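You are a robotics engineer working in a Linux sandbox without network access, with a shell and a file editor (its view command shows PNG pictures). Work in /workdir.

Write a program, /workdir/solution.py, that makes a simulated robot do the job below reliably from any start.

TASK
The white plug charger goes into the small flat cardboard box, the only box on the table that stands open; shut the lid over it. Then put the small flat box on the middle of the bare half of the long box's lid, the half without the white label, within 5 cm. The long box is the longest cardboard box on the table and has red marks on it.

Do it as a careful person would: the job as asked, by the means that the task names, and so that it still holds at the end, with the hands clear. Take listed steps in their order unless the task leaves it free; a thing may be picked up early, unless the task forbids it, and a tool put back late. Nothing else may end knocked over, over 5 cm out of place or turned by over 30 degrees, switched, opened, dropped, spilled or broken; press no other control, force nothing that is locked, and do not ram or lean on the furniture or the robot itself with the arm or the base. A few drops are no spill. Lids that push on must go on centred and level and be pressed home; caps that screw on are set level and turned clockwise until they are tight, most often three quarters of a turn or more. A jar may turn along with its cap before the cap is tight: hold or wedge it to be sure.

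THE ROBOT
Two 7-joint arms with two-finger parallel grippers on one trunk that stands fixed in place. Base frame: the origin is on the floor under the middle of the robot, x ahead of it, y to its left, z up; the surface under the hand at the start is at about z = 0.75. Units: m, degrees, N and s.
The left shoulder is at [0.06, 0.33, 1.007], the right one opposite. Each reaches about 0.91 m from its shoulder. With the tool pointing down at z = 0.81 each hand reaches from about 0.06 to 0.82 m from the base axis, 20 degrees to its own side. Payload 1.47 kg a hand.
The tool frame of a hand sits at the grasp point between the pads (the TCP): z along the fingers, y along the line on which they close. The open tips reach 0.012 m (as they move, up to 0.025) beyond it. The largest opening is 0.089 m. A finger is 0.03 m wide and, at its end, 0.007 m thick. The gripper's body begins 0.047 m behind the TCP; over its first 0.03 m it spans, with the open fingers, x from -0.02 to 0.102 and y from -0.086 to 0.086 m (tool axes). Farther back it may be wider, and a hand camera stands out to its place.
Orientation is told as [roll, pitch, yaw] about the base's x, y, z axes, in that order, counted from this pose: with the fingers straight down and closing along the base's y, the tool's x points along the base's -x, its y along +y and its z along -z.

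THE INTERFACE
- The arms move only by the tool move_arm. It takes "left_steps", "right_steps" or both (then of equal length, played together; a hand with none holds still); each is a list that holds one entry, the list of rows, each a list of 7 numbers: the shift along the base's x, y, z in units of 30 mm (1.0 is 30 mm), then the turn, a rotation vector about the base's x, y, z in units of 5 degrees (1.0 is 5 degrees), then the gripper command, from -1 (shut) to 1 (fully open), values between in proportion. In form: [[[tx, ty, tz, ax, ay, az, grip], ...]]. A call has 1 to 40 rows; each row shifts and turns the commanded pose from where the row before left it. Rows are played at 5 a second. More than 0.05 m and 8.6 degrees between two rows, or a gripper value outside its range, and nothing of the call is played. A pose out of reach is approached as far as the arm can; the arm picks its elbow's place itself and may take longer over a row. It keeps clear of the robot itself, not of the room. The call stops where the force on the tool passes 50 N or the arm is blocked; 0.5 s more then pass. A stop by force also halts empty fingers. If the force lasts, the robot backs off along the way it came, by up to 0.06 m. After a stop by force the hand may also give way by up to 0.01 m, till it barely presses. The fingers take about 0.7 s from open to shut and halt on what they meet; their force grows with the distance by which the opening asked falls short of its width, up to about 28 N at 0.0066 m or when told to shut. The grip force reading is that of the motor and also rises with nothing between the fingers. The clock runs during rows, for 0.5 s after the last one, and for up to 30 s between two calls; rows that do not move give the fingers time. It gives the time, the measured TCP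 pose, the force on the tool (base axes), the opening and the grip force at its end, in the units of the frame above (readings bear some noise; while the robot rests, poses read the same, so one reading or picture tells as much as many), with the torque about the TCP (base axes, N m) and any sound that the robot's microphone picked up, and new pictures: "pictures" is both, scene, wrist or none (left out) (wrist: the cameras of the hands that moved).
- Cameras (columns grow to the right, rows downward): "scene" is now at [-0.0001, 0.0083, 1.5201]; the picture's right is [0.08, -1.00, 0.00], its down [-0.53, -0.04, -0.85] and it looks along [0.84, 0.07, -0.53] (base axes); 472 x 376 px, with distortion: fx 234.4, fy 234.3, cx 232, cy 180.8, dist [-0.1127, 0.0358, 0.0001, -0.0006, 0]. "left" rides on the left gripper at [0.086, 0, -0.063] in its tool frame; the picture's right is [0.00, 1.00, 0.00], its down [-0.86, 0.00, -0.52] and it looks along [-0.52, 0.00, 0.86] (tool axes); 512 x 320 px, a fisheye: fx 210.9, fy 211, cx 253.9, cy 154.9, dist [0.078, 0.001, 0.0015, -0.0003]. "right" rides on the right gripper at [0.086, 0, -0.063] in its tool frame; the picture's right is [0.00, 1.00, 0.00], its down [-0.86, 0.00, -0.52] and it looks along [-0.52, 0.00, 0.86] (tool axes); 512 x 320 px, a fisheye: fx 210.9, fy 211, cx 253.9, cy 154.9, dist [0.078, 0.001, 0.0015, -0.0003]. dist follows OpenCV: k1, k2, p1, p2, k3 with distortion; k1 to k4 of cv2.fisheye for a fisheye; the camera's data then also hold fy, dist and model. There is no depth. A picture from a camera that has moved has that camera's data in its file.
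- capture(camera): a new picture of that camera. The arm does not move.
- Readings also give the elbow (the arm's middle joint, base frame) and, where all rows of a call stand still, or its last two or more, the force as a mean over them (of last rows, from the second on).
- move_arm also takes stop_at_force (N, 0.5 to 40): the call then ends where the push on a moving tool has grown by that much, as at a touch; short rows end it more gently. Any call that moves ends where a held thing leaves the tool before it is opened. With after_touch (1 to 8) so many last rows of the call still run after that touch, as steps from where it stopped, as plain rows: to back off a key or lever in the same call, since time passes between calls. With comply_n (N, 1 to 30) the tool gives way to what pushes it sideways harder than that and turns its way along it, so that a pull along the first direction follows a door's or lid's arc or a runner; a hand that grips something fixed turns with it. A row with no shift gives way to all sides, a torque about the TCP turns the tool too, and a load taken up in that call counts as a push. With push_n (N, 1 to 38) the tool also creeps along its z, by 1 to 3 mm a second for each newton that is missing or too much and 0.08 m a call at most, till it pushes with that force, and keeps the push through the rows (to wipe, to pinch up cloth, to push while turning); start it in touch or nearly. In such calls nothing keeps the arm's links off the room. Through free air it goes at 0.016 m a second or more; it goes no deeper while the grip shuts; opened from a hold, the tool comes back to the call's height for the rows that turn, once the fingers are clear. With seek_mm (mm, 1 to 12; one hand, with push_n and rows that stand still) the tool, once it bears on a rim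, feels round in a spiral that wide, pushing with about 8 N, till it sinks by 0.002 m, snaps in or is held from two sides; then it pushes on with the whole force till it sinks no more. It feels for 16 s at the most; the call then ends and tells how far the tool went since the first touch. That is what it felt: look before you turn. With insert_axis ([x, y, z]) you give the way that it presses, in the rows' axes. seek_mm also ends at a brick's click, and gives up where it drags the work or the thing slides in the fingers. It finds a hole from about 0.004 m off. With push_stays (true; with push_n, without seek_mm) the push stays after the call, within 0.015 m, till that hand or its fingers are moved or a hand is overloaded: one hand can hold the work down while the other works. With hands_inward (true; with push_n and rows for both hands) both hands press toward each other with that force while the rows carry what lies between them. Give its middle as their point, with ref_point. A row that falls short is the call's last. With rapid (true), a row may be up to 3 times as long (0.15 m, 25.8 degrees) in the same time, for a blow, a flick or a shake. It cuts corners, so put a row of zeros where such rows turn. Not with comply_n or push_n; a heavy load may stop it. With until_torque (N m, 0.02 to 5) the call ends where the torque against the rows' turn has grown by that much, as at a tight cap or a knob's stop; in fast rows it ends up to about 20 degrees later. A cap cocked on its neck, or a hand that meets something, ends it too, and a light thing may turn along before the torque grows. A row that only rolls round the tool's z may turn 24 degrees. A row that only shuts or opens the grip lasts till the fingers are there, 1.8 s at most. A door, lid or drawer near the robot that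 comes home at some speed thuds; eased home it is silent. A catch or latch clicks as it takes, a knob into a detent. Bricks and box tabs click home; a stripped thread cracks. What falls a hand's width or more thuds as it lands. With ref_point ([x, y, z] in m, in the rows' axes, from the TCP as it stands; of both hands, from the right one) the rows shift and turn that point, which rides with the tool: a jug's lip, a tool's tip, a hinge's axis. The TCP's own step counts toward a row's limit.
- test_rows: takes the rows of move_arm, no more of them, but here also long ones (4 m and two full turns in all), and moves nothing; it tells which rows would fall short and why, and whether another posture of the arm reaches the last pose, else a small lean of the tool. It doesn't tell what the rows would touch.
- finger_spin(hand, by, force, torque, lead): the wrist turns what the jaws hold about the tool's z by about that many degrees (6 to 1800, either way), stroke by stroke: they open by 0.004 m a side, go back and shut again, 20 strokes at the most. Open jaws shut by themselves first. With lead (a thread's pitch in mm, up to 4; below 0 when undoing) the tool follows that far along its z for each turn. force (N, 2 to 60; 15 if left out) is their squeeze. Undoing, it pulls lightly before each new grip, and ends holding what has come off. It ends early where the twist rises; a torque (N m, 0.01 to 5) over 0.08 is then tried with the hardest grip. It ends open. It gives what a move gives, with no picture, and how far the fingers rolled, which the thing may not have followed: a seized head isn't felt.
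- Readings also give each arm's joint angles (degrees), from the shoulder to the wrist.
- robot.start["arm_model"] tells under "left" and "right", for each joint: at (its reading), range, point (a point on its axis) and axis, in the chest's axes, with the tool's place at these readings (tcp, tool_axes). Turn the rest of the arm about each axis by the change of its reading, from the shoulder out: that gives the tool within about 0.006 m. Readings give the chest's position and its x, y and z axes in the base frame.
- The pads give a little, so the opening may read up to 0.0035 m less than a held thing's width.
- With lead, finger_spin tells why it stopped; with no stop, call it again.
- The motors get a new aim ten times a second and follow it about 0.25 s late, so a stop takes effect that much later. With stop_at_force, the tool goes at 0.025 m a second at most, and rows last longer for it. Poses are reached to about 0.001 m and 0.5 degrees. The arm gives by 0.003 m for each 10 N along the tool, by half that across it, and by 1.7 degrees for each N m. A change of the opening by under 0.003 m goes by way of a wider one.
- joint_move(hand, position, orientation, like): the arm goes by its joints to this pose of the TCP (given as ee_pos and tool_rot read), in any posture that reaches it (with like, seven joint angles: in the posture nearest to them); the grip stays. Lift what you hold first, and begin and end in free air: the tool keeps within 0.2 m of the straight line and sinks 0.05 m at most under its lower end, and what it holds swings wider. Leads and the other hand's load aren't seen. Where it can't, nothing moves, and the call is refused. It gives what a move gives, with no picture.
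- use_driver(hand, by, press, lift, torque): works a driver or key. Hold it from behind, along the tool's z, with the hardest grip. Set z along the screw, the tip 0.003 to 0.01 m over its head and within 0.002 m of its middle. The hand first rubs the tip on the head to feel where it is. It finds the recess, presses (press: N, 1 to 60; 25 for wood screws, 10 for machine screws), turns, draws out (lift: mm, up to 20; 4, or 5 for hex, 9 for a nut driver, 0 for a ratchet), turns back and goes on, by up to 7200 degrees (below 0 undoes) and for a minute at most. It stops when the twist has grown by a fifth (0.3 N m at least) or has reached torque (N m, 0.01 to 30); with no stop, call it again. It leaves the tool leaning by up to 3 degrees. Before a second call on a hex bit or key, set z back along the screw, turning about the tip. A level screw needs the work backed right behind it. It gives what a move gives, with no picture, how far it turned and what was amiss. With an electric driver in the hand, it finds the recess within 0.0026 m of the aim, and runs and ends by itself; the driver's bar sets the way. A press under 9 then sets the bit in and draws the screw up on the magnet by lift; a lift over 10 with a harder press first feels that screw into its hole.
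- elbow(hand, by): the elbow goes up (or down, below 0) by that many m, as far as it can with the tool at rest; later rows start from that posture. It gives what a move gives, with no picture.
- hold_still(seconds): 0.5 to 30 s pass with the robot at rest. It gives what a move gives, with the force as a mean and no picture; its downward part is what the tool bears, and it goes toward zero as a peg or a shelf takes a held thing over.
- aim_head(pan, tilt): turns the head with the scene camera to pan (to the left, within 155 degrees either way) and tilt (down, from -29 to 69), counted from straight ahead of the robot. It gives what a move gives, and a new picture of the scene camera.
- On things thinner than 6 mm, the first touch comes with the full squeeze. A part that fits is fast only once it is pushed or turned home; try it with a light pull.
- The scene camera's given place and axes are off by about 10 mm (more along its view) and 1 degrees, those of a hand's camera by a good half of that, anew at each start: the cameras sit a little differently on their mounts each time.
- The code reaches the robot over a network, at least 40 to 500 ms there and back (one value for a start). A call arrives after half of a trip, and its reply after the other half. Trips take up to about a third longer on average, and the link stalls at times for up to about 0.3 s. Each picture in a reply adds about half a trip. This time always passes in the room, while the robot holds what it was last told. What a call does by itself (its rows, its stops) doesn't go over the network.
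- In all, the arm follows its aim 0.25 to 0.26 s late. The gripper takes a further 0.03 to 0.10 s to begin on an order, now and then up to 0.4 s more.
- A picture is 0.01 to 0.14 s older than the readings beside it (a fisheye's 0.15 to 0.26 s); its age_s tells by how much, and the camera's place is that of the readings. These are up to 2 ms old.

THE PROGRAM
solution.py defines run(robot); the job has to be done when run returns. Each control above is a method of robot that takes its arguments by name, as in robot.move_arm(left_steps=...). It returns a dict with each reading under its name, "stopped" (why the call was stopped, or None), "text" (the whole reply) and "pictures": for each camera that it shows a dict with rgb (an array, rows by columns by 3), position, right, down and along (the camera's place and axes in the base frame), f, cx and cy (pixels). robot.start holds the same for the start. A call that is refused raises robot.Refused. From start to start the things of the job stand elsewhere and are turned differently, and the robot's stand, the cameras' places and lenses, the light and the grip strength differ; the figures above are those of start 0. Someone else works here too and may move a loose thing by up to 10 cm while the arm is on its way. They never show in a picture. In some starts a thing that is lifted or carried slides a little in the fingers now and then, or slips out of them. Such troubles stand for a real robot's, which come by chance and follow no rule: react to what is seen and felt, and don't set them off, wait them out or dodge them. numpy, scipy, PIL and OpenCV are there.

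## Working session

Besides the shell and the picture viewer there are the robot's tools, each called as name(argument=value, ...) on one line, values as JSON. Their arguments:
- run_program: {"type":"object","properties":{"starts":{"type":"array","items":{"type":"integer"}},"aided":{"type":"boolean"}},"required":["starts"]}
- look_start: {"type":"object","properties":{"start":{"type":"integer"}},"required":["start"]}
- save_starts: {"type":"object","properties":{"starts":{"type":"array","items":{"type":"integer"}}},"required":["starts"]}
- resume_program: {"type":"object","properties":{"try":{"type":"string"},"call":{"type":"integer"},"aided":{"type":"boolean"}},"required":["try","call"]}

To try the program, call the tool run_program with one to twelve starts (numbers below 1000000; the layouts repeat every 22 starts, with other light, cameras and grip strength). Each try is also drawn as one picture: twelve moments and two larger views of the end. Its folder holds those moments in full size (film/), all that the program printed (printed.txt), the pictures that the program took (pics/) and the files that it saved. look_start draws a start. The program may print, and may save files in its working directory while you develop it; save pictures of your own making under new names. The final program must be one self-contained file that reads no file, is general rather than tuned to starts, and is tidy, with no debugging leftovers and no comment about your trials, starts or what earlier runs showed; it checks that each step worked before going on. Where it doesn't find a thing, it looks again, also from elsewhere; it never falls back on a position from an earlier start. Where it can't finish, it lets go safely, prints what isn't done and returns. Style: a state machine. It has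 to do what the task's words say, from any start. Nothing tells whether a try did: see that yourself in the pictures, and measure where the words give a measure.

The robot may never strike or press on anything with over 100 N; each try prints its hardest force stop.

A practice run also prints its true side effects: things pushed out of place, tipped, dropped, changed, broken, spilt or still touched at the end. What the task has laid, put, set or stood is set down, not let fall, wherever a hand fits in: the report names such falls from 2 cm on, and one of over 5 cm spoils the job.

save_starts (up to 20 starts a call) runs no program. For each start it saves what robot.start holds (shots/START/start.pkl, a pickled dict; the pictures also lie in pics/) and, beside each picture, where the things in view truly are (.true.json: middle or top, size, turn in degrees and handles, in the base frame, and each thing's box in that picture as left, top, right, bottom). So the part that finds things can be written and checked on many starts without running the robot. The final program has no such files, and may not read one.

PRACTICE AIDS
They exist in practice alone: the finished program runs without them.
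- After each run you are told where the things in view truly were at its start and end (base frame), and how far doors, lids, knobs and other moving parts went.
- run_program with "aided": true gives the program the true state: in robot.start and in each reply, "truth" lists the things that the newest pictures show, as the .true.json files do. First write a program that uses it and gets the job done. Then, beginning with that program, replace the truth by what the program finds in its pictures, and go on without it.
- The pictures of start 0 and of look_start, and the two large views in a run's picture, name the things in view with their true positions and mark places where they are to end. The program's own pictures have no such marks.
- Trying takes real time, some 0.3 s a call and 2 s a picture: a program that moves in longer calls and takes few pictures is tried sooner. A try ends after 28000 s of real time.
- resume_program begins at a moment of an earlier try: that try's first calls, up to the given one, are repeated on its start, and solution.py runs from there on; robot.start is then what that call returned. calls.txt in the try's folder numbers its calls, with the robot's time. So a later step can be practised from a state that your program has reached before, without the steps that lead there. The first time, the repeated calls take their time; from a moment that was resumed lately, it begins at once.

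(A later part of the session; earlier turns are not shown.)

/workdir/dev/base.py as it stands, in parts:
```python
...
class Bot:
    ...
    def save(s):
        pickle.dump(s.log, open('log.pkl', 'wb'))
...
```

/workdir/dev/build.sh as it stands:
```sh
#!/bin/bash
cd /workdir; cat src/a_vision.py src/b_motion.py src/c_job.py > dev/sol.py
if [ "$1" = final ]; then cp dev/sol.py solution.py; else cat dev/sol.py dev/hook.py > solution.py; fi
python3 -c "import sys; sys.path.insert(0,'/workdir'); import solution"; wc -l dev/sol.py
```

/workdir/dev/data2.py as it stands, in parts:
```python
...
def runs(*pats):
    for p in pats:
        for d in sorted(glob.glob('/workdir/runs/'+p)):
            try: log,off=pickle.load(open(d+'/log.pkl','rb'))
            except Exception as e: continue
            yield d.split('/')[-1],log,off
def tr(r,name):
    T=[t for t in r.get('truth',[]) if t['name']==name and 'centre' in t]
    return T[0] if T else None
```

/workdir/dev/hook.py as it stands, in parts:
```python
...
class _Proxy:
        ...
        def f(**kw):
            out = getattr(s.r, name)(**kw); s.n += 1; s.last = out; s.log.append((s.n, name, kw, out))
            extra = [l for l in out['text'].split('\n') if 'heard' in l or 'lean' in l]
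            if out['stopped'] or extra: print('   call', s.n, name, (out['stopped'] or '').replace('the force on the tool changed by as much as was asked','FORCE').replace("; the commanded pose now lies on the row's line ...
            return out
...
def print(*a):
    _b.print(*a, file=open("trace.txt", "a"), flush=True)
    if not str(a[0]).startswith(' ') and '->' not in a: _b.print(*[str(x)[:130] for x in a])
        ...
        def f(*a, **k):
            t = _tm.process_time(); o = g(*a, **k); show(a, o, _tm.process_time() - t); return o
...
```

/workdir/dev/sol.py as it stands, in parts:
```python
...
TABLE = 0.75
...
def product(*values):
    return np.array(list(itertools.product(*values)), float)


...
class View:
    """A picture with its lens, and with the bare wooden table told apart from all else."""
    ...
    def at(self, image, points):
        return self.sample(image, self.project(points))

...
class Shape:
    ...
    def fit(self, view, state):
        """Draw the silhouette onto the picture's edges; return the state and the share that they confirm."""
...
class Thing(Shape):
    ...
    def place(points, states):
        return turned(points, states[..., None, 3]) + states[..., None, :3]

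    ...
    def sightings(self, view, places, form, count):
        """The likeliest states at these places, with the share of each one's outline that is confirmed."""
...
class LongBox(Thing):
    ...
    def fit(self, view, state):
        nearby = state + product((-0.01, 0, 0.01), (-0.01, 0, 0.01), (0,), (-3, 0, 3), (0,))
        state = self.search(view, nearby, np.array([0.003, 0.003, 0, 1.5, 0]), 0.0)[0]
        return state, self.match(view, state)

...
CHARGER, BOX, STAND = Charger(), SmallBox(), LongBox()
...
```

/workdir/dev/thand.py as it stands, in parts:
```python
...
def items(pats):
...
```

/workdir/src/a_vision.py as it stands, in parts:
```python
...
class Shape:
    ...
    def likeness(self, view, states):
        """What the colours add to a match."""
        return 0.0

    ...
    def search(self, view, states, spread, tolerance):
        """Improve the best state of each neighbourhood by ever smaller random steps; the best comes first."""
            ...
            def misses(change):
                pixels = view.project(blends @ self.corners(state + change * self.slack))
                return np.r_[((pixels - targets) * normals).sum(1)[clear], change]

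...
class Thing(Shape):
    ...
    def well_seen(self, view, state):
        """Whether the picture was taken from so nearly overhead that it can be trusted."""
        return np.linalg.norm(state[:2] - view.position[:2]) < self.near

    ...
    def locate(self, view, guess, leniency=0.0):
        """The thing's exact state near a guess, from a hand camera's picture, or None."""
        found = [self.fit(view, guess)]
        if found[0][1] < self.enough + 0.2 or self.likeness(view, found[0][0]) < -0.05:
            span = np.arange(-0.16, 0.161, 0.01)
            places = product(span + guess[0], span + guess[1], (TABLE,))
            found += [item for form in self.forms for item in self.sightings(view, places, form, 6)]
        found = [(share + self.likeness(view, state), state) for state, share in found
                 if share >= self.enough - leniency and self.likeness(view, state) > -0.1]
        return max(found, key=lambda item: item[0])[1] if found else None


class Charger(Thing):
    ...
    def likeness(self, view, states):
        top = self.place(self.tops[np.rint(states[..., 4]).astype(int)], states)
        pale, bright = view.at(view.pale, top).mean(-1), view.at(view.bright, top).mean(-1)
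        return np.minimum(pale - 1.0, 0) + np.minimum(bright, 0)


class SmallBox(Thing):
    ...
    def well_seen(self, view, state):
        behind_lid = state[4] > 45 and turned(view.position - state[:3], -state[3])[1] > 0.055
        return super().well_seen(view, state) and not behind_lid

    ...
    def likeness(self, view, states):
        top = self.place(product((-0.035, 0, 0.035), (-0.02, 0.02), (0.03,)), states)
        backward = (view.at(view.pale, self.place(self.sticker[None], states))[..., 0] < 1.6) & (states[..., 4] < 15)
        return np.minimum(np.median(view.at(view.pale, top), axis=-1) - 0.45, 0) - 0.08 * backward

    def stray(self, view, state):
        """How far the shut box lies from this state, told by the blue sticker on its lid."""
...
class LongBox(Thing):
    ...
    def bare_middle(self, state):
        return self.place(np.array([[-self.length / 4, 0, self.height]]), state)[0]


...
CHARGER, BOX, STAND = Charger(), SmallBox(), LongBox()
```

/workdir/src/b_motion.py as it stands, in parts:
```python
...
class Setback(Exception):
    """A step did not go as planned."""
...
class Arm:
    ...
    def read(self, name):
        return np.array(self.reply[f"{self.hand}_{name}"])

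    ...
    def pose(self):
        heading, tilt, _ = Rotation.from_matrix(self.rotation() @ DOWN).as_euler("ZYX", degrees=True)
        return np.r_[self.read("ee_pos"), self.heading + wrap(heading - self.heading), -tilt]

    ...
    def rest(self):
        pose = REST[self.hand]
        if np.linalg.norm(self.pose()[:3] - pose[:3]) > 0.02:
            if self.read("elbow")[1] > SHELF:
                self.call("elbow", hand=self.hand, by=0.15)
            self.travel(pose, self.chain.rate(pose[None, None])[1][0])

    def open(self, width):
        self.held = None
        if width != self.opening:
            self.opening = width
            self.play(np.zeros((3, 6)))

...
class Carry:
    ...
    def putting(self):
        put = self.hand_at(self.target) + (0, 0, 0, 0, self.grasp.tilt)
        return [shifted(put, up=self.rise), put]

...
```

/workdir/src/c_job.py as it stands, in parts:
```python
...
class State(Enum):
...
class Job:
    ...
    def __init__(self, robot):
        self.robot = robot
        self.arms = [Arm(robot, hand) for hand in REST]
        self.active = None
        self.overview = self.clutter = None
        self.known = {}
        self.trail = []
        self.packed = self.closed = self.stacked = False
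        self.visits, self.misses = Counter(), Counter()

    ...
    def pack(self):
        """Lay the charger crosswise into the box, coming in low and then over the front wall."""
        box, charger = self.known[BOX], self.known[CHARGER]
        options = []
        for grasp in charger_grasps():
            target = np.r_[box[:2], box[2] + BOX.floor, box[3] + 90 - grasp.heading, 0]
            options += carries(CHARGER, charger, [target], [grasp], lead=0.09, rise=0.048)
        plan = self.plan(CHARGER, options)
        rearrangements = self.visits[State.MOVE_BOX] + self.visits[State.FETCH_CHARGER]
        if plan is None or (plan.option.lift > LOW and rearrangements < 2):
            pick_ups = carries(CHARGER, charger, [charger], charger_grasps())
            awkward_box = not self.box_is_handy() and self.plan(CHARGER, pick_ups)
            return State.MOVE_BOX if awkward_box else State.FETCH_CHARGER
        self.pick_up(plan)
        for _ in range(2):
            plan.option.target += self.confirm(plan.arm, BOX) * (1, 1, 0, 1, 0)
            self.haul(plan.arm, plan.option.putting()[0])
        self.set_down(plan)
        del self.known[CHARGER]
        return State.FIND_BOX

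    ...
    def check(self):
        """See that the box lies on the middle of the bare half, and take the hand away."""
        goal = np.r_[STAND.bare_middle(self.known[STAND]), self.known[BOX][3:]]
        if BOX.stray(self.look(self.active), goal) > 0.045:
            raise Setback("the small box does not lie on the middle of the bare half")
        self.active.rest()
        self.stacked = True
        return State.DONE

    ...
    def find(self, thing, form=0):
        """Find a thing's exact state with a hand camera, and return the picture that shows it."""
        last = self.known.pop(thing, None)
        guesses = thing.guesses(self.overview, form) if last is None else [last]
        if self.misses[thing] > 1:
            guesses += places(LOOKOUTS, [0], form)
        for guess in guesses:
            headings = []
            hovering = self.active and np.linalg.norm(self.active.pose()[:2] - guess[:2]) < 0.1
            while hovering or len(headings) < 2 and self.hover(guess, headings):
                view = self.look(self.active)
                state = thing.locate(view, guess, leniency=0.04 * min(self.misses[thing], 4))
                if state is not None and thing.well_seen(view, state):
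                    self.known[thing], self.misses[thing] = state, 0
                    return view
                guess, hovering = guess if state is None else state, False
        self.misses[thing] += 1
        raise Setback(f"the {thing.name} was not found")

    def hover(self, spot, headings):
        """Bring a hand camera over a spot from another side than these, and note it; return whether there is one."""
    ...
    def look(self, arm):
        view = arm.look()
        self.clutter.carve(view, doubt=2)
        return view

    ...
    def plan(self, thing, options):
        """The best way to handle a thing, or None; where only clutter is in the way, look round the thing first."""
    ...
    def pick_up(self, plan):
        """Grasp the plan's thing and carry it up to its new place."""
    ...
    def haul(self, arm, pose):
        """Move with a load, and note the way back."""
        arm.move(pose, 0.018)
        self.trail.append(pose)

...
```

View /workdir/runs/029_start15/film.png

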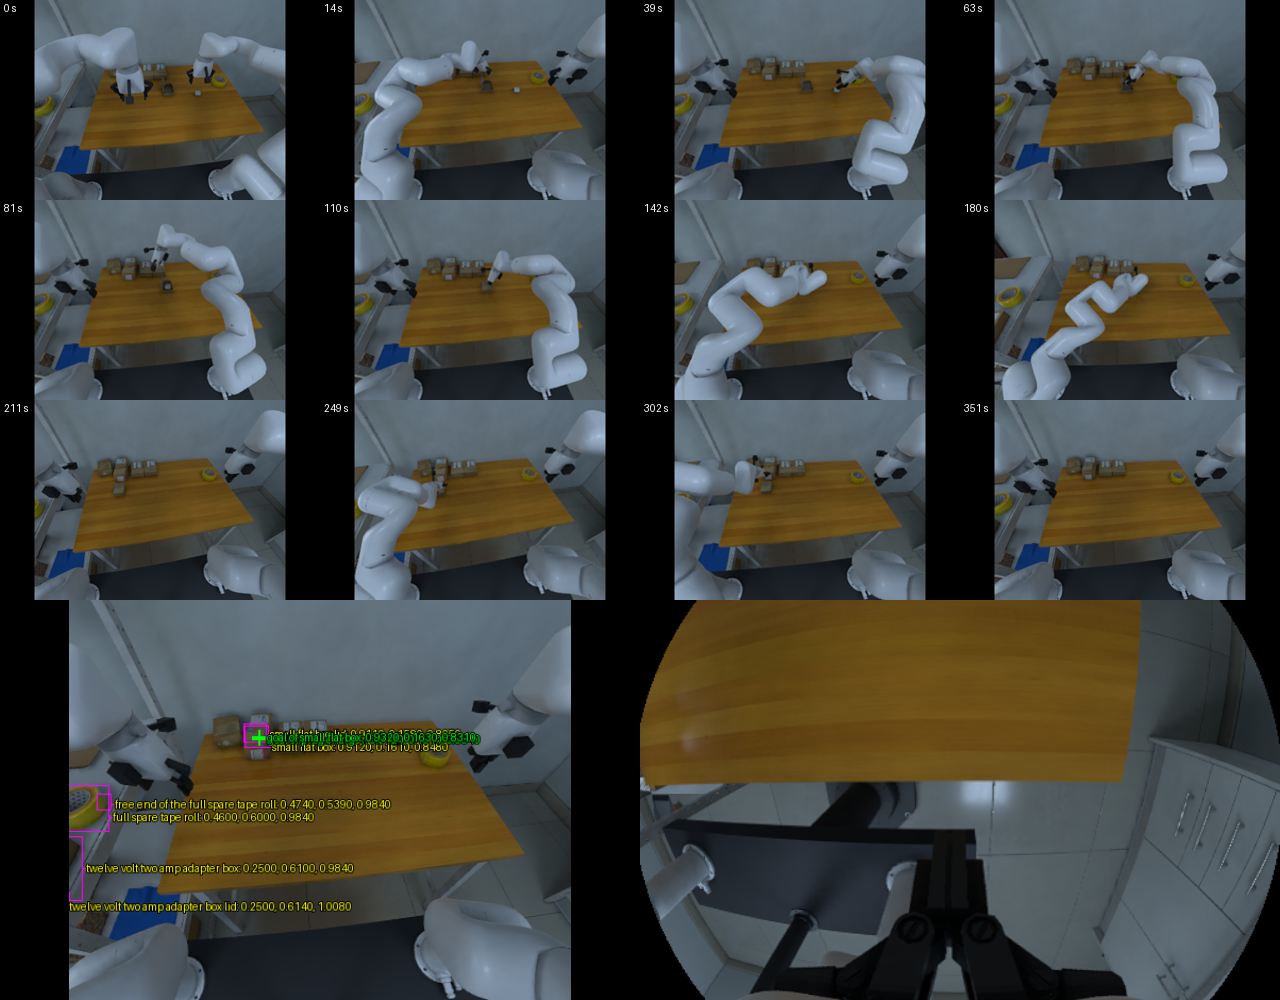

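```bash
cd /workdir; python3 - <<'E'
def rep(f, a, b):
    s=open(f).read(); assert s.count(a)==1,(f,a,s.count(a)); open(f,'w').write(s.replace(a,b))
A,B,C='src/a_vision.py','src/b_motion.py','src/c_job.py'
rep(A,"""        found = [(share + self.likeness(view, state), state) for state, share in found
                 if share >= self.enough - leniency and self.likeness(view, state) > -0.1]
""","""        found = [(share + self.likeness(view, state) - np.linalg.norm(state[:2] - guess[:2]), state)
                 for state, share in found if share >= self.enough - leniency and self.likeness(view, state) > -0.1]
""")
E
dev/build.sh; cat dev/data2.py dev/tloc.py; ls runs/029_start15/pics | grep png | tr '\n' ' '
```

```text
1275 dev/sol.py
import pickle, glob, numpy as np
def runs(*pats):
    for p in pats:
        for d in sorted(glob.glob('/workdir/runs/'+p)):
            try: log,off=pickle.load(open(d+'/log.pkl','rb'))
            except Exception as e: continue
            yield d.split('/')[-1],log,off
def tr(r,name):
    T=[t for t in r.get('truth',[]) if t['name']==name and 'centre' in t]
    return T[0] if T else None
import sys,time; sys.path.insert(0,'/workdir/dev')
from sol import *; from data2 import *
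np.set_printoptions(precision=1,suppress=True,linewidth=200)
th={'c':CHARGER,'b':BOX}[sys.argv[1]]; nm={CHARGER:'plug charger',BOX:'small flat box'}[th]
rng=np.random.default_rng(int(sys.argv[2])); N=bad=0; t0=time.time(); shares=[]
for name,log,off in runs(*sys.argv[3:]):
    for n,_,kw,r in log:
        for h,pic in r['pictures'].items():
            t=tr(r,nm)
            if h=='scene' or not t or t['foot_top_z'][0]>0.7515 or r[h+'_grip_width']<0.085 or r[h+'_ee_pos'][2]<0.93: continue
            if np.linalg.norm(pic['position'][:2]-t['centre'][:2])>0.13: continue
            if th is CHARGER and t['foot_top_z'][0]>0.751: continue
            lid=tr(r,'small flat box lid'); f=(95 if lid and lid['centre'][2]>0.81 else 0) if th is BOX else int(t['tilt']>45)
            v=View(pic,off[h]); g=np.r_[t['centre'][:2]+rng.normal(size=2)*0.04,.75,rng.uniform(0,360),f*(th is BOX)]
            s=th.locate(v,g); N+=1
            e=None if s is None else np.r_[(s[:2]-t['centre'][:2])*1000,wrap(s[3]-t['yaw']),s[4]-f]
            if e is None or np.abs(e[:2]).max()>6 or abs(e[2])>3 or (abs(e[3])>(0.5 if th is CHARGER else 15)): bad+=1; print(name,n,e,flush=True)
print(nm,bad,'bad of',N,'%.1fs each'%((time.time()-t0)/N))
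000_left.png 000_right.png 000_scene.png 004_scene.png 007_left.png 011_right.png 014_right.png 018_right.png 020_right.png 031_right.png 033_right.png 043_right.png 047_right.png 064_right.png 068_left.png 071_left.png 073_left.png 078_scene.png 080_left.png 083_left.png 086_left.png 088_left.png 091_left.png 105_scene.png 108_left.png 111_left.png 113_left.png 116_left.png 118_left.png 129_left.png 138_scene.png 140_left.png 142_left.png 145_left.png 147_left.png 149_left.png 159_left.png 166_left.png 
```

run_program(starts=[17,18,19,20,21])

```text
start 17: the program ran to its end; ended at 206 s after 75 calls; force stops 0; side effects: none; picture: runs/030_start17/film.png
truly, at the start (base frame, m): plug charger middle [0.475, -0.374, 0.762], turned 83.0 degrees; small flat box top [0.561, 0.086, 0.753], turned -3.0 degrees; small flat box lid middle [0.563, 0.128, 0.828], turned to 95.0 degrees (shut 0.0, open 170.0); small flat box middle [0.561, 0.086, 0.767], turned -3.0 degrees; bare front half of the long box lid top [0.831, 0.213, 0.831], turned -95.0 degrees; free end of the packing tape roll middle [0.554, -0.391, 0.774], turned to 0.0 degrees (shut -10.0, open 178.0); packing tape roll middle [0.573, -0.45, 0.774], turned -90.0 degrees
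truly, at the end (base frame, m): small flat box top [0.835, 0.21, 0.834], turned -4.0 degrees; small flat box lid middle [0.835, 0.207, 0.865], turned to 0.0 degrees (shut 0.0, open 170.0); small flat box middle [0.835, 0.21, 0.848], turned -4.0 degrees; bare front half of the long box lid top [0.832, 0.213, 0.831], turned -95.0 degrees; free end of the full spare tape roll middle [0.374, 0.589, 0.984], turned to 0.0 degrees (shut -10.0, open 178.0); free end of the packing tape roll middle [0.554, -0.391, 0.774], turned to 0.0 degrees (shut -10.0, open 178.0); packing tape roll middle [0.573, -0.45, 0.774], turned -90.0 degrees; full spare tape roll middle [0.36, 0.65, 0.984], turned -90.0 degrees
truly, parts that move: small flat box lid turns from 0 (shut) to 170 (open) degrees: 95 at the start, -0 to 95 on the way, 0 at the end; free end of the packing tape roll turns from -10 (shut) to 178 (open) degrees: 0 at the start, 0 to 0 on the way, 0 at the end; free end of the full spare tape roll turns from -10 (shut) to 178 (open) degrees: 0 at the start, 0 to 0 on the way, 0 at the end; flat adapter box lid turns from 0 (shut) to 170 (open) degrees: -0 at the start, -0 to -0 on the way, -0 at the end; gashed adapter box lid turns from 0 (shut) to 170 (open) degrees: -0 at the start, -0 to -0 on the way, -0 at the end; long box lid turns from 0 (shut) to 170 (open) degrees: -0 at the start, -0 to -0 on the way, -0 at the end; small carton left end flap turns from 0 (shut) to 170 (open) degrees: 0 at the start, 0 to 0 on the way, 0 at the end; small carton back long flap turns from 0 (shut) to 170 (open) degrees: 0 at the start, 0 to 0 on the way, 0 at the end
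The job is done.

start 18: the program ran to its end; ended at 218 s after 93 calls; force stops 0; side effects: none; picture: runs/030_start18/film.png
truly, at the start (base frame, m): plug charger middle [0.709, -0.054, 0.762], turned -21.0 degrees; small flat box top [0.606, 0.057, 0.753], turned -90.0 degrees; small flat box lid middle [0.649, 0.057, 0.828], turned to 95.0 degrees (shut 0.0, open 170.0); small flat box middle [0.606, 0.057, 0.767], turned -90.0 degrees; bare front half of the long box lid top [0.831, 0.213, 0.831], turned -95.0 degrees; free end of the full spare tape roll middle [0.374, 0.589, 0.984], turned to 0.0 degrees (shut -10.0, open 178.0); free end of the packing tape roll middle [0.681, -0.294, 0.774], turned to 0.0 degrees (shut -10.0, open 178.0); full spare tape roll middle [0.36, 0.65, 0.984], turned -90.0 degrees; packing tape roll middle [0.7, -0.353, 0.774], turned -90.0 degrees
truly, at the end (base frame, m): small flat box top [0.834, 0.21, 0.834], turned -5.0 degrees; small flat box lid middle [0.834, 0.207, 0.865], turned to 0.1 degrees (shut 0.0, open 170.0); small flat box middle [0.834, 0.21, 0.848], turned -5.0 degrees; bare front half of the long box lid top [0.831, 0.213, 0.831], turned -95.0 degrees; free end of the full spare tape roll middle [0.374, 0.589, 0.984], turned to 0.0 degrees (shut -10.0, open 178.0); full spare tape roll middle [0.36, 0.65, 0.984], turned -90.0 degrees
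truly, parts that move: small flat box lid turns from 0 (shut) to 170 (open) degrees: 95 at the start, -0 to 95 on the way, 0.1 at the end; free end of the full spare tape roll turns from -10 (shut) to 178 (open) degrees: 0 at the start, 0 to 0 on the way, 0 at the end; free end of the packing tape roll turns from -10 (shut) to 178 (open) degrees: 0 at the start, 0 to 0 on the way, 0 at the end; gashed adapter box lid turns from 0 (shut) to 170 (open) degrees: -0 at the start, -0 to -0 on the way, -0 at the end; flat adapter box lid turns from 0 (shut) to 170 (open) degrees: -0 at the start, -0 to -0 on the way, -0 at the end; long box lid turns from 0 (shut) to 170 (open) degrees: -0 at the start, -0 to -0 on the way, -0 at the end; small carton left end flap turns from 0 (shut) to 170 (open) degrees: 0 at the start, 0 to 0 on the way, 0 at the end; small carton back long flap turns from 0 (shut) to 170 (open) degrees: 0 at the start, 0 to 0 on the way, 0 at the end
The job is done.

start 19: the program ran to its end; ended at 172 s after 74 calls; force stops 0; side effects: none; picture: runs/030_start19/film.png
truly, at the start (base frame, m): plug charger middle [0.474, -0.428, 0.762], turned 135.0 degrees; small flat box top [0.506, 0.059, 0.753], turned 6.0 degrees; small flat box lid middle [0.502, 0.101, 0.828], turned to 95.0 degrees (shut 0.0, open 170.0); small flat box middle [0.506, 0.059, 0.767], turned 6.0 degrees; bare front half of the long box lid top [0.831, 0.163, 0.831], turned -95.0 degrees; free end of the full spare tape roll middle [0.374, 0.54, 0.984], turned to 0.0 degrees (shut -10.0, open 178.0); long box lid middle [0.896, 0.154, 0.829], turned to -0.0 degrees (shut 0.0, open 170.0); full spare tape roll middle [0.36, 0.6, 0.984],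 turned -90.0 degrees; long box middle [0.896, 0.157, 0.789], turned -95.0 degrees; small carton middle [0.949, 0.314, 0.789], turned 11.0 degrees; small carton back long flap middle [0.96, 0.254, 0.809], turned to 0.0 degrees (shut 0.0, open 170.0)
truly, at the end (base frame, m): small flat box top [0.837, 0.163, 0.834], turned -5.0 degrees; small flat box lid middle [0.837, 0.16, 0.865], turned to 0.0 degrees (shut 0.0, open 170.0); small flat box middle [0.837, 0.163, 0.848], turned -5.0 degrees; bare front half of the long box lid top [0.831, 0.163, 0.831], turned -95.0 degrees; free end of the full spare tape roll middle [0.374, 0.54, 0.984], turned to 0.0 degrees (shut -10.0, open 178.0); full spare tape roll middle [0.36, 0.6, 0.984], turned -90.0 degrees; free end of the packing tape roll middle [0.632, -0.441, 0.774], turned to 0.0 degrees (shut -10.0, open 178.0); twelve volt two amp adapter box middle [0.15, 0.61, 0.984], turned -87.0 degrees; packing tape roll middle [0.651, -0.5, 0.774], turned -90.0 degrees
truly, parts that move: small flat box lid turns from 0 (shut) to 170 (open) degrees: 95 at the start, -0 to 95 on the way, 0 at the end; free end of the full spare tape roll turns from -10 (shut) to 178 (open) degrees: 0 at the start, 0 to 0 on the way, 0 at the end; long box lid turns from 0 (shut) to 170 (open) degrees: -0 at the start, -0 to -0 on the way, -0 at the end; small carton back long flap turns from 0 (shut) to 170 (open) degrees: 0 at the start, 0 to 0 on the way, 0 at the end; free end of the packing tape roll turns from -10 (shut) to 178 (open) degrees: 0 at the start, 0 to 0 on the way, 0 at the end; gashed adapter box lid turns from 0 (shut) to 170 (open) degrees: -0 at the start, -0 to -0 on the way, -0 at the end; flat adapter box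 lid turns from 0 (shut) to 170 (open) degrees: -0 at the start, -0 to -0 on the way, -0 at the end; small carton left end flap turns from 0 (shut) to 170 (open) degrees: 0 at the start, 0 to 0 on the way, 0 at the end
The job is done.

start 20: the program ran to its end; ended at 196 s after 82 calls; force stops 0; side effects: none; picture: runs/030_start20/film.png
truly, at the start (base frame, m): plug charger middle [0.636, -0.187, 0.762], turned -174.0 degrees; small flat box top [0.502, 0.075, 0.753], turned -3.0 degrees; small flat box lid middle [0.504, 0.117, 0.828], turned to 95.0 degrees (shut 0.0, open 170.0); small flat box middle [0.502, 0.075, 0.767], turned -3.0 degrees; bare front half of the long box lid top [0.831, 0.163, 0.831], turned -95.0 degrees; free end of the full spare tape roll middle [0.374, 0.539, 0.984], turned to 0.0 degrees (shut -10.0, open 178.0); free end of the packing tape roll middle [0.681, -0.272, 0.774], turned to 0.0 degrees (shut -10.0, open 178.0); full spare tape roll middle [0.36, 0.6, 0.984], turned -90.0 degrees; packing tape roll middle [0.7, -0.331, 0.774], turned -90.0 degrees
truly, at the end (base frame, m): small flat box top [0.835, 0.164, 0.834], turned -5.0 degrees; small flat box lid middle [0.834, 0.16, 0.865], turned to 0.1 degrees (shut 0.0, open 170.0); small flat box middle [0.835, 0.164, 0.848], turned -5.0 degrees; bare front half of the long box lid top [0.831, 0.163, 0.831], turned -95.0 degrees; free end of the full spare tape roll middle [0.374, 0.539, 0.984], turned to 0.0 degrees (shut -10.0, open 178.0); full spare tape roll middle [0.36, 0.6, 0.984], turned -90.0 degrees; twelve volt two amp adapter box middle [0.15, 0.61, 0.984], turned -87.0 degrees
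truly, parts that move: small flat box lid turns from 0 (shut) to 170 (open) degrees: 95 at the start, -0 to 95 on the way, 0.1 at the end; free end of the full spare tape roll turns from -10 (shut) to 178 (open) degrees: 0 at the start, 0 to 0 on the way, 0 at the end; free end of the packing tape roll turns from -10 (shut) to 178 (open) degrees: 0 at the start, 0 to 0 on the way, 0 at the end; twelve volt two amp adapter box lid turns from 0 (shut) to 170 (open) degrees: -0 at the start, -0 to -0 on the way, -0 at the end; gashed adapter box lid turns from 0 (shut) to 170 (open) degrees: -0 at the start, -0 to -0 on the way, -0 at the end; flat adapter box lid turns from 0 (shut) to 170 (open) degrees: -0 at the start, -0 to -0 on the way, -0 at the end; long box lid turns from 0 (shut) to 170 (open) degrees: -0 at the start, -0 to -0 on the way, -0 at the end; small carton left end flap turns from 0 (shut) to 170 (open) degrees: 0 at the start, 0 to 0 on the way, 0 at the end
The job is done.

start 21: the program ran to its end; ended at 230 s after 96 calls; force stops 0; side effects: none; picture: runs/030_start21/film.png
truly, at the start (base frame, m): plug charger middle [0.647, -0.417, 0.762], turned 37.0 degrees; small flat box top [0.461, -0.192, 0.753], turned -92.0 degrees; small flat box lid middle [0.503, -0.194, 0.828], turned to 95.0 degrees (shut 0.0, open 170.0); small flat box middle [0.461, -0.192, 0.767], turned -92.0 degrees; bare front half of the long box lid top [0.831, 0.213, 0.831], turned -95.0 degrees
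truly, at the end (base frame, m): small flat box top [0.836, 0.211, 0.834], turned -5.0 degrees; small flat box lid middle [0.835, 0.208, 0.865], turned to 0.1 degrees (shut 0.0, open 170.0); small flat box middle [0.836, 0.211, 0.848], turned -5.0 degrees; bare front half of the long box lid top [0.831, 0.213, 0.831], turned -95.0 degrees; free end of the full spare tape roll middle [0.374, 0.589, 0.984], turned to 0.0 degrees (shut -10.0, open 178.0); full spare tape roll middle [0.36, 0.65, 0.984], turned -90.0 degrees
truly, parts that move: small flat box lid turns from 0 (shut) to 170 (open) degrees: 95 at the start, -0 to 95 on the way, 0.1 at the end; free end of the full spare tape roll turns from -10 (shut) to 178 (open) degrees: 0 at the start, 0 to 0 on the way, 0 at the end; free end of the packing tape roll turns from -10 (shut) to 178 (open) degrees: 0 at the start, 0 to 0 on the way, 0 at the end; gashed adapter box lid turns from 0 (shut) to 170 (open) degrees: -0 at the start, -0 to -0 on the way, -0 at the end; flat adapter box lid turns from 0 (shut) to 170 (open) degrees: -0 at the start, -0 to -0 on the way, -0 at the end; long box lid turns from 0 (shut) to 170 (open) degrees: -0 at the start, -0 to -0 on the way, -0 at the end; small carton back long flap turns from 0 (shut) to 170 (open) degrees: 0 at the start, 0 to 0 on the way, 0 at the end; small carton front long flap turns from 0 (shut) to 170 (open) degrees: -0 at the start, -0 to -0 on the way, -0 at the end
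The job is done.
```

```bash
cd /workdir/dev; cat > packed.py <<'E'
"""montage: last hand picture before the lid sweep, and the last hand picture, for each run"""
import sys,glob,json,re,numpy as np
from PIL import Image, ImageDraw
from data2 import *
tiles=[]
for name,log,off in runs(*sys.argv[1:]):
    tr_=open('/workdir/runs/%s/trace.txt'%name).read()
    m=re.findall(r'FIND_BOX -> SHUT call (\d+)',tr_)
    pics=[(n,p['rgb']) for n,_,_,r in log for h,p in r['pictures'].items() if h!='scene']
    a=[p for n,p in pics if m and n==int(m[-1])]
    for p in a[:1]+[pics[-1][1]]:
        im=Image.fromarray(p[:260,106:406]); ImageDraw.Draw(im).text((2,2),name,fill=(255,255,0)); tiles.append(np.array(im))
while len(tiles)%6: tiles.append(tiles[0]*0)
Image.fromarray(np.vstack([np.hstack(tiles[i:i+6]) for i in range(0,len(tiles),6)])).save('/tmp/packed.png')
E
python3 packed.py '029*' '030*'
cat > tfalse.py <<'E'
import sys,time; sys.path.insert(0,'/workdir/dev')
from sol import *; from data2 import *
np.set_printoptions(precision=2,suppress=True,linewidth=200)
for name,log,off in runs(*sys.argv[1:]):
    box=None; done=0
    for n,_,kw,r in log:
        for h,pic in r['pictures'].items():
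            t=tr(r,'small flat box'); box=t['centre'] if t else box
            if h=='scene' or r[h+'_grip_width']<0.085 or r[h+'_ee_pos'][2]<0.93 or pic['position'][0]<0.76 or box is None or done>1: continue
            done+=1
            v=View(pic,off[h]); sp=np.arange(-.2,.2,.01); P=product(sp+pic['position'][0],sp+pic['position'][1],(TABLE,))
            P=P[np.linalg.norm(P[:,:2]-box[:2],axis=1)>0.1]
            out=[]
            for th in (BOX,CHARGER):
                F=[(sh,th.likeness(v,s),np.linalg.norm(s[:2]-v.position[:2]),s) for f in th.forms for s,sh in th.sightings(v,P,f,6)]
                c=tr(r,'plug charger')
                F=[f for f in F if f[1]>-.1 and np.linalg.norm(f[3][:2]-box[:2])>0.08 and not(c and np.linalg.norm(f[3][:2]-c['centre'][:2])<0.04)]
                if F: b=max(F,key=lambda f:f[0]); out.append('%s %.2f d%.2f %s'%(th.name,b[0],b[2],b[3][[0,1,3,4]]))
            print(name,n,v.position,*out,flush=True)
E
(OMP_NUM_THREADS=1 timeout 500 python3 tfalse.py '029*' '027*' > f1.txt & OMP_NUM_THREADS=1 timeout 500 python3 tfalse.py '026*' '024*' > f2.txt; wait); cat f1.txt f2.txt
```

```text
029_start14 50 [0.9  0.18 1.07] small box 0.59 d0.06 [  0.85   0.16 264.46  11.4 ] charger 0.43 d0.09 [  0.82   0.21 261.93   2.  ]
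029_start14 71 [0.81 0.17 1.11] small box 0.42 d0.17 [ 0.88  0.01 87.63 97.4 ] charger 0.41 d0.24 [  0.95   0.37 374.71   2.  ]
029_start15 35 [ 0.76 -0.01  1.06] small box 0.62 d0.17 [  0.93   0.01 269.46 145.62] charger 0.51 d0.20 [  0.9   -0.15 172.99   2.  ]
029_start15 51 [0.89 0.17 1.06] small box 0.60 d0.02 [ 0.91  0.17 85.01 13.93] charger 0.45 d0.05 [ 0.88  0.12 -6.54  2.  ]
027_start10 8 [ 0.78 -0.3   1.06] small box 0.49 d0.22 [  0.9   -0.12 178.4   75.71] charger 0.23 d0.18 [  0.85  -0.13 261.     0.  ]
027_start10 31 [ 0.79 -0.28  1.06] small box 0.52 d0.19 [ 0.9  -0.12 -1.97 59.16] charger 0.22 d0.16 [  0.85  -0.13 260.85   0.  ]
027_start24 51 [0.87 0.16 1.06] small box 0.63 d0.07 [ 0.79  0.17 85.01 13.88] charger 0.48 d0.11 [  0.76   0.13 268.43   2.  ]
027_start24 72 [0.81 0.16 1.1 ] small box 0.53 d0.14 [  0.83   0.02 267.74  16.44] charger 0.44 d0.10 [  0.81   0.06 264.66   2.  ]
027_start29 93 [0.87 0.22 1.06] small box 0.64 d0.08 [  0.8    0.21 264.66  13.14] charger 0.41 d0.12 [  0.76   0.18 268.55   2.  ]
027_start29 114 [0.82 0.21 1.1 ] small box 0.49 d0.15 [ 0.83  0.06 89.05 87.52] charger 0.46 d0.10 [  0.81   0.11 181.97   2.  ]
027_start44 8 [ 0.82 -0.37  1.07] small box 0.25 d0.24 [  0.64  -0.52 221.53   0.01] charger 0.00 d0.22 [ 0.61 -0.44 58.26  0.  ]
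027_start44 10 [ 0.77 -0.12  1.06] small box 0.43 d0.11 [  0.88  -0.09 268.53 136.66] charger 0.22 d0.12 [  0.85  -0.03 263.03   0.  ]
027_start47 92 [0.89 0.17 1.07] small box 0.66 d0.05 [ 0.84  0.17 84.6  11.44] charger 0.45 d0.09 [ 0.82  0.12 -7.13  2.  ]
027_start47 113 [0.87 0.16 1.11] small box 0.59 d0.15 [  0.88   0.01 267.41  14.81] charger 0.47 d0.11 [  0.85   0.06 265.45   2.  ]
027_start67 51 [0.88 0.18 1.06] small box 0.58 d0.04 [ 0.85  0.16 84.63 14.32] charger 0.44 d0.06 [  0.82   0.21 262.21   2.  ]
027_start67 80 [0.86 0.16 1.1 ] small box 0.48 d0.14 [ 0.88  0.01 89.17 88.17] charger 0.45 d0.10 [  0.85   0.05 265.79   2.  ]
```

View /tmp/packed.png

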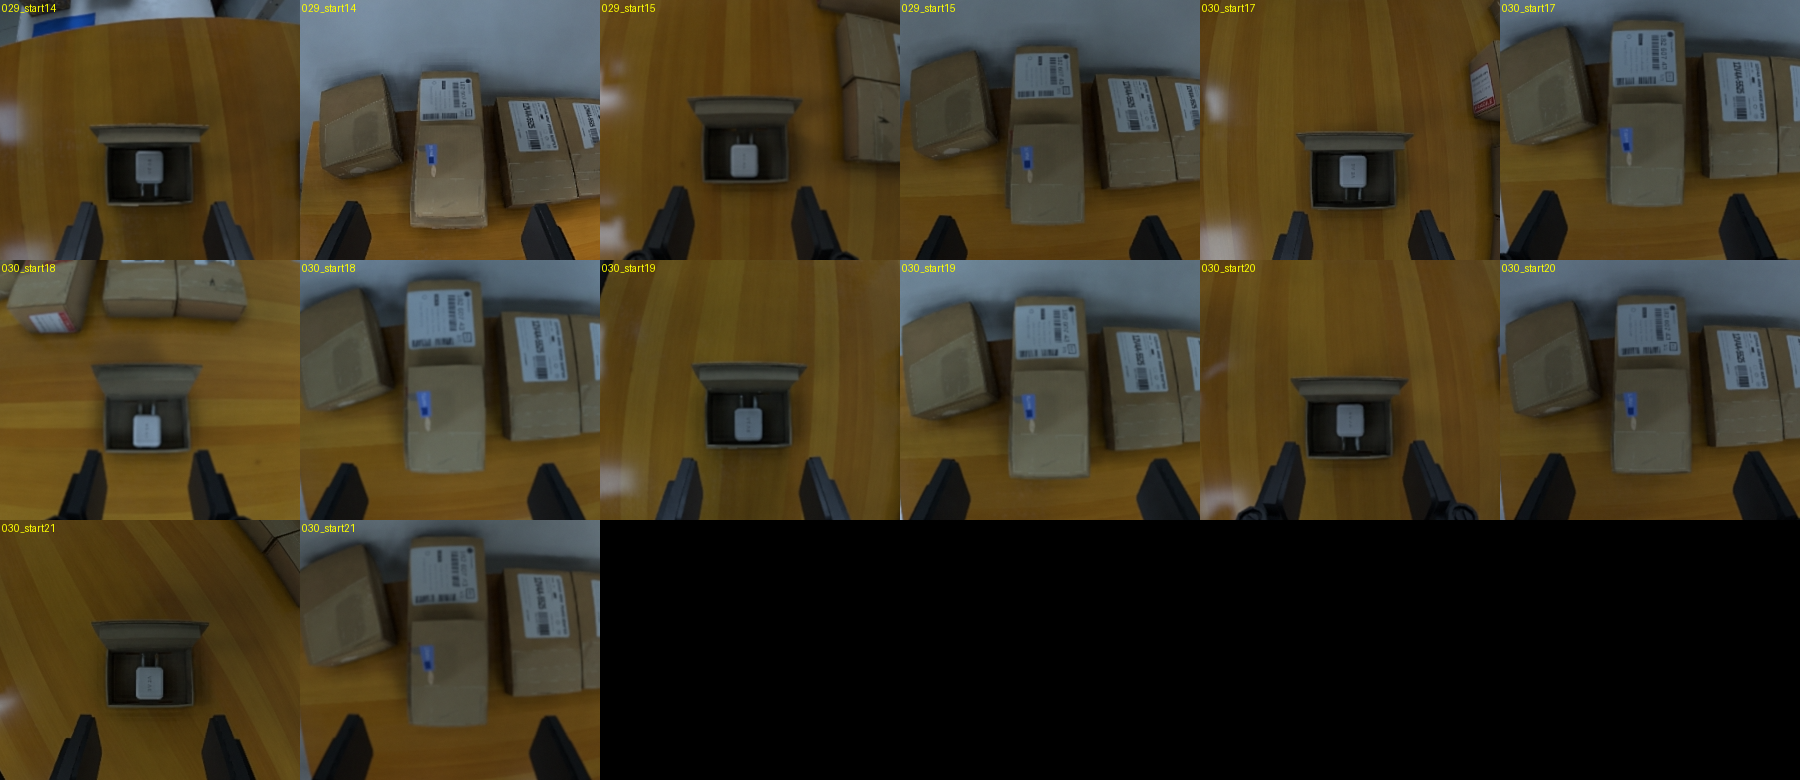

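```bash
cd /workdir/dev; cat > tcue.py <<'E'
import sys,time; sys.path.insert(0,'/workdir/dev')
from sol import *; from data2 import *
np.set_printoptions(precision=2,suppress=True,linewidth=200)
for name,log,off in runs(*sys.argv[1:]):
    dark=[]; blue=[]; other=[]; card=[]
    for n,_,kw,r in log:
        for h,pic in r['pictures'].items():
            t=tr(r,'small flat box'); lid=tr(r,'small flat box lid')
            if not t or not lid or t['foot_top_z'][0]>0.7515: continue
            if h!='scene' and np.linalg.norm(pic['position'][:2]-t['centre'][:2])>0.2: continue
            v=View(pic,off.get(h,np.zeros(3))); f=95 if lid['centre'][2]>0.81 else 0
            s,sh=BOX.fit(v,np.r_[t['centre'][:2],.75,t['yaw'],f])
            if h=='scene': 
                top=BOX.place(product((-0.035, 0, 0.035), (-0.02, 0.02), (0.03,)),s)
                print('    scene',f,'bright',np.sort(v.at(v.bright,top))[[0,2,3]],'sticker',v.at(v.pale,BOX.place(BOX.sticker[None],s))) if n<4 or f==0 else 0
                continue
            top=BOX.place(product((-0.035, 0, 0.035), (-0.02, 0.02), (0.03,)),s)
            if f: dark.append(np.sort(v.at(v.bright,top))[2])
            else:
                card.append(np.sort(v.at(v.bright,top))[2])
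                blue.append(v.at(v.pale,BOX.place(BOX.sticker+product((-.004,0,.004),(-.003,0,.003),(0,)),s)).max())
                other.append(v.at(v.pale,BOX.place(product(np.arange(-.05,-.01,.004),np.arange(-.035,.035,.004),(.035,)),s)).max())
    f=lambda a:np.array([min(a),max(a)]) if a else None
    print(name,'dark',f(dark),'card',f(card),'blue',f(blue),'other',f(other),flush=True)
E
(OMP_NUM_THREADS=1 timeout 500 python3 tcue.py '029*' '027*' '026*' '025*' '024*' > f1.txt & OMP_NUM_THREADS=1 timeout 500 python3 tcue.py '023*' '022*' '021*' '020*' '019*' '018*' '017*'> f2.txt; wait); cat f1.txt f2.txt | grep -v scene;  cat f1.txt f2.txt | grep  scene | sort | awk 'NR%3==0'
```

```text
029_start14 dark [-1.04  0.  ] card [-0.08  0.21] blue [2.25 2.41] other [1.07 1.11]
029_start15 dark [-1.1 -0.1] card [-0.16  0.15] blue [2.02 2.61] other [0.   1.12]
027_start10 dark [-1.06 -0.3 ] card [0.04 0.17] blue [2.19 2.3 ] other [1.04 1.07]
027_start24 dark [-1.44 -0.01] card [0.08 0.19] blue [2.23 2.33] other [1.05 1.12]
027_start29 dark [-1.14 -0.16] card [0.03 0.17] blue [2.26 2.47] other [1.07 1.11]
027_start44 dark [-1.18  0.04] card [0.16 0.33] blue [2.24 2.38] other [1.07 1.12]
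027_start47 dark [-1.13 -0.11] card [-0.02  0.19] blue [2.26 2.57] other [1.08 1.12]
027_start67 dark [-1.2  -0.07] card [0.12 0.31] blue [2.28 2.61] other [1.11 1.18]
026_start46 dark [-1.25 -0.98] card None blue None other None
026_start51 dark [-0.94 -0.74] card None blue None other None
025_start66 dark [-0.87 -0.83] card None blue None other None
024_start67 dark [-1.25  0.  ] card None blue None other None
023_start45 dark [-0.99 -0.71] card None blue None other None
022_start49 dark [-0.97 -0.28] card None blue None other None
021_start49 dark [-1.01 -0.29] card None blue None other None
020_start45 dark [-1.04 -0.74] card None blue None other None
019_start45 dark [-0.74 -0.71] card None blue None other None
018_start45 dark [-0.76 -0.76] card None blue None other None
018_start49 dark [-0.77 -0.75] card None blue None other None
017_start10 dark [-1.06 -0.33] card [0.03 0.18] blue [2.2  2.34] other [1.02 1.14]
    scene 0 bright [-0.04  0.09  0.13] sticker [1.65]
    scene 95 bright [-0.52 -0.38 -0.37] sticker [1.07]
    scene 95 bright [-0.75 -0.49 -0.48] sticker [1.11]
    scene 95 bright [-0.82 -0.58 -0.52] sticker [0.99]
    scene 95 bright [-0.84 -0.55 -0.5 ] sticker [0.99]
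    scene 95 bright [-1.01 -0.76 -0.73] sticker [1.13]
```

```bash
cd /workdir; python3 - <<'E'
import re,glob,numpy as np
v=[]
for f in glob.glob('runs/0[123]*/trace.txt'):
    L=open(f).read().split('\n')
    for a,b in zip(L,L[1:]):
        m=re.search(r'see \d+ small box \[([^\]]*)\].*sh ([\d.]+)',a)
        if m and b.startswith('FIND_BOX ->'):
            s=[float(x) for x in m.group(1).split()]; v.append((s[3],float(m.group(2)),f))
shut=[x for x in v if x[0]<40]; op=[x for x in v if x[0]>=40]
print(len(shut),sorted(shut)[-5:],sorted(shut,key=lambda x:x[1])[:5]); print(len(op),sorted(op)[:4],sorted(op)[-3:],sorted(op,key=lambda x:x[1])[:8])
E
python3 - <<'E'
import os; os.chdir('/workdir')
def rep(f, a, b):
    s=open(f).read(); assert s.count(a)==1,(f,a,s.count(a)); open(f,'w').write(s.replace(a,b))
A,B,C='src/a_vision.py','src/b_motion.py','src/c_job.py'
rep(A,"""        found = [(share + self.likeness(view, state) - np.linalg.norm(state[:2] - guess[:2]), state)
                 for state, share in found if share >= self.enough - leniency and self.likeness(view, state) > -0.1]
        return max(found, key=lambda item: item[0])[1] if found else None
""","""        found = [(state, share + self.likeness(view, state)) for state, share in found]
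        found = [(state, score - np.linalg.norm(state[:2] - guess[:2]))
                 for state, score in found if score >= self.enough - leniency]
        return max(found, key=lambda item: item[1])[0] if found else None
""")
rep(A,"""        backward = (view.at(view.pale, self.place(self.sticker[None], states))[..., 0] < 1.6) & (states[..., 4] < 15)
        return np.minimum(np.median(view.at(view.pale, top), axis=-1) - 0.45, 0) - 0.08 * backward
""","""        unmarked = (view.at(view.pale, self.place(self.sticker[None], states))[..., 0] < 1.6) & (states[..., 4] < 30)
        return np.minimum(np.median(view.at(view.pale, top), axis=-1) - 0.45, 0) - 0.2 * unmarked
""")
rep(C,"""        self.trail = []
""","""        self.trail = []
        self.goal = None
""")
rep(C,"""        self.known = {}
        return State.FIND_BOX
""","""        self.known = {}
        return State.FIND_BOX if self.goal is None else State.CHECK
""")
rep(C,"""        self.pick_up(plan)
        self.haul(plan.arm, plan.option.putting()[0])
        if not STAND""","""        self.pick_up(plan)
        self.goal = np.r_[STAND.bare_middle(stand), plan.option.target[3:]]
        self.haul(plan.arm, plan.option.putting()[0])
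        if not STAND""")
rep(C,"""        goal = np.r_[STAND.bare_middle(self.known[STAND]), self.known[BOX][3:]]
        if BOX.stray(self.look(self.active), goal) > 0.045:
            raise Setback("the small box does not lie on the middle of the bare half")
        self.active.rest()
        self.stacked = True
""","""        self.stacked = any(BOX.stray(view, self.goal) < 0.045 for view in self.views(self.goal))
        if not self.stacked:
            self.goal = None
            raise Setback("the small box does not lie on the middle of the bare half")
        self.active.rest()
""")
rep(C,"""            headings = []
            hovering = self.active and np.linalg.norm(self.active.pose()[:2] - guess[:2]) < 0.1
            while hovering or len(headings) < 2 and self.hover(guess, headings):
                view = self.look(self.active)
                state = thing.locate(view, guess, leniency=0.04 * min(self.misses[thing], 4))
                if state is not None and thing.well_seen(view, state):
                    self.known[thing], self.misses[thing] = state, 0
                    return view
                guess, hovering = guess if state is None else state, False
        self.misses[thing] += 1
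        raise Setback(f"the {thing.name} was not found")
""","""            for view in self.views(guess):
                state = thing.locate(view, guess, leniency=0.04 * min(self.misses[thing], 4))
                if state is None:
                    continue
                if thing.well_seen(view, state):
                    self.known[thing], self.misses[thing] = state, 0
                    return view
                guess[:] = state
        self.misses[thing] += 1
        raise Setback(f"the {thing.name} was not found")

    def views(self, spot):
        \"\"\"Yield pictures of a spot: from where the hand is, if it is near, and then from two sides.\"\"\"
        if self.active and np.linalg.norm(self.active.pose()[:2] - spot[:2]) < 0.12:
            yield self.look(self.active)
        headings = []
        while len(headings) < 2 and self.hover(spot, headings):
            yield self.look(self.active)
""")
E
dev/build.sh; cd dev; (OMP_NUM_THREADS=1 timeout 550 python3 tloc.py b 1 '029*' '027_start[12]*' > f1.txt & OMP_NUM_THREADS=1 timeout 550 python3 tloc.py c 1 '029*' '027*' '02[3-6]*' > f2.txt; wait); cat f1.txt f2.txt; cat thead.py
```

```text
50 [(11.382, 0.59, 'runs/013_start44/trace.txt'), (11.747, 0.6, 'runs/013_start44/trace.txt'), (12.06, 0.63, 'runs/013_start44/trace.txt'), (15.163, 0.67, 'runs/014_start44/trace.txt'), (17.624, 0.66, 'runs/013_start44/trace.txt')] [(10.44, 0.55, 'runs/013_start44/trace.txt'), (11.382, 0.59, 'runs/013_start44/trace.txt'), (11.747, 0.6, 'runs/013_start44/trace.txt'), (11.104, 0.61, 'runs/013_start44/trace.txt'), (0.0, 0.62, 'runs/027_start44/trace.txt')]
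139 [(67.034, 0.6, 'runs/015_start6/trace.txt'), (89.796, 0.93, 'runs/026_start51/trace.txt'), (89.923, 0.92, 'runs/026_start46/trace.txt'), (92.381, 0.75, 'runs/027_start47/trace.txt')] [(95.581, 0.93, 'runs/027_start44/trace.txt'), (95.624, 0.9, 'runs/012_start26/trace.txt'), (95.897, 0.84, 'runs/012_start7/trace.txt')] [(67.034, 0.6, 'runs/015_start6/trace.txt'), (92.381, 0.75, 'runs/027_start47/trace.txt'), (95.253, 0.84, 'runs/013_start22/trace.txt'), (95.897, 0.84, 'runs/012_start7/trace.txt'), (94.662, 0.88, 'runs/026_start46/trace.txt'), (94.725, 0.88, 'runs/027_start44/trace.txt'), (94.757, 0.88, 'runs/027_start44/trace.txt'), (94.838, 0.88, 'runs/014_start44/trace.txt')]
1285 dev/sol.py
029_start15 86 [-0.9  1.5  1.2 65. ]
029_start15 113 [-0.8  0.9  1.3 65. ]
small flat box 2 bad of 22 3.4s each
024_start67 54 [-0.5 -0.8 -0.2 -1. ]
024_start67 56 [-0.7 -0.9  0.6 -1. ]
024_start67 81 [-0.9 -0.3  0.2 -1. ]
024_start67 84 [-2.  -0.7  0.1 -1. ]
024_start67 101 [ 1.4 -0.9  0.9 -1. ]
024_start67 103 [ 0.5 -0.2 -0.4 -1. ]
024_start67 105 [ 0.5 -0.4 -0.5 -1. ]
024_start67 123 [ 1.6 -1.4  1.4 -1. ]
024_start67 124 [ 1.6 -1.3  1.3 -1. ]
024_start67 128 [ 1.4  1.6 -0.3 -1. ]
plug charger 10 bad of 46 1.7s each
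import sys,time; sys.path.insert(0,'/workdir/dev')
from sol import *; from data2 import *; import data
np.set_printoptions(precision=3,suppress=True,linewidth=200)
NM={CHARGER:'plug charger',BOX:'small flat box',STAND:'long box'}
def items(pats):
    if 'old' in pats:
        ALL=list(data.logs())
        for d,i,tag,cam,pic,r in ALL:
            if tag=='scene': yield d,i,pic,{th:next(tr(x[5],NM[th]) for x in ALL if x[0]==d and tr(x[5],NM[th])) for th in NM}
    for name,log,off in runs(*[p for p in pats if p!='old']):
        n,nm,kw,r=next(x for x in log if x[1]=='aim_head')
        yield name,n,r['pictures']['scene'],{th:next((tr(x[3],NM[th]) for x in log[n-1:] if tr(x[3],NM[th])),None) for th in NM}
places = product(np.arange(0.3, 1.05, 0.0125), np.arange(-0.7, 0.45, 0.0125), (TABLE,))
for name,n,pic,T in items(sys.argv[1:]):
    v=View(pic); line=name[:3]+'/'+name[9:].ljust(3)
    for th in NM:
        if T[th] is None: continue
        t=time.time(); f=th.sightings(v,places,95 if th is BOX else 0,12); t=time.time()-t
        sc=[(sh+th.match(v,s,0.012),sh,np.linalg.norm(s[:2]-T[th]['centre'][:2])) for s,sh in f]
        good=max([x for x in sc if x[2]<0.08],default=(0,0,9)); bad=max([x for x in sc if x[2]>0.1],default=(0,0,9))
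        line+=' | %s %.2f(%.2f) e%2.0f vs %.2f(%.2f) %.0fs'%(th.name[:3],good[0],good[1],good[2]*1000,bad[0],bad[1],t)+(' !!' if good[0]<bad[0]+0.1 else '')
    print(line,flush=True)
```

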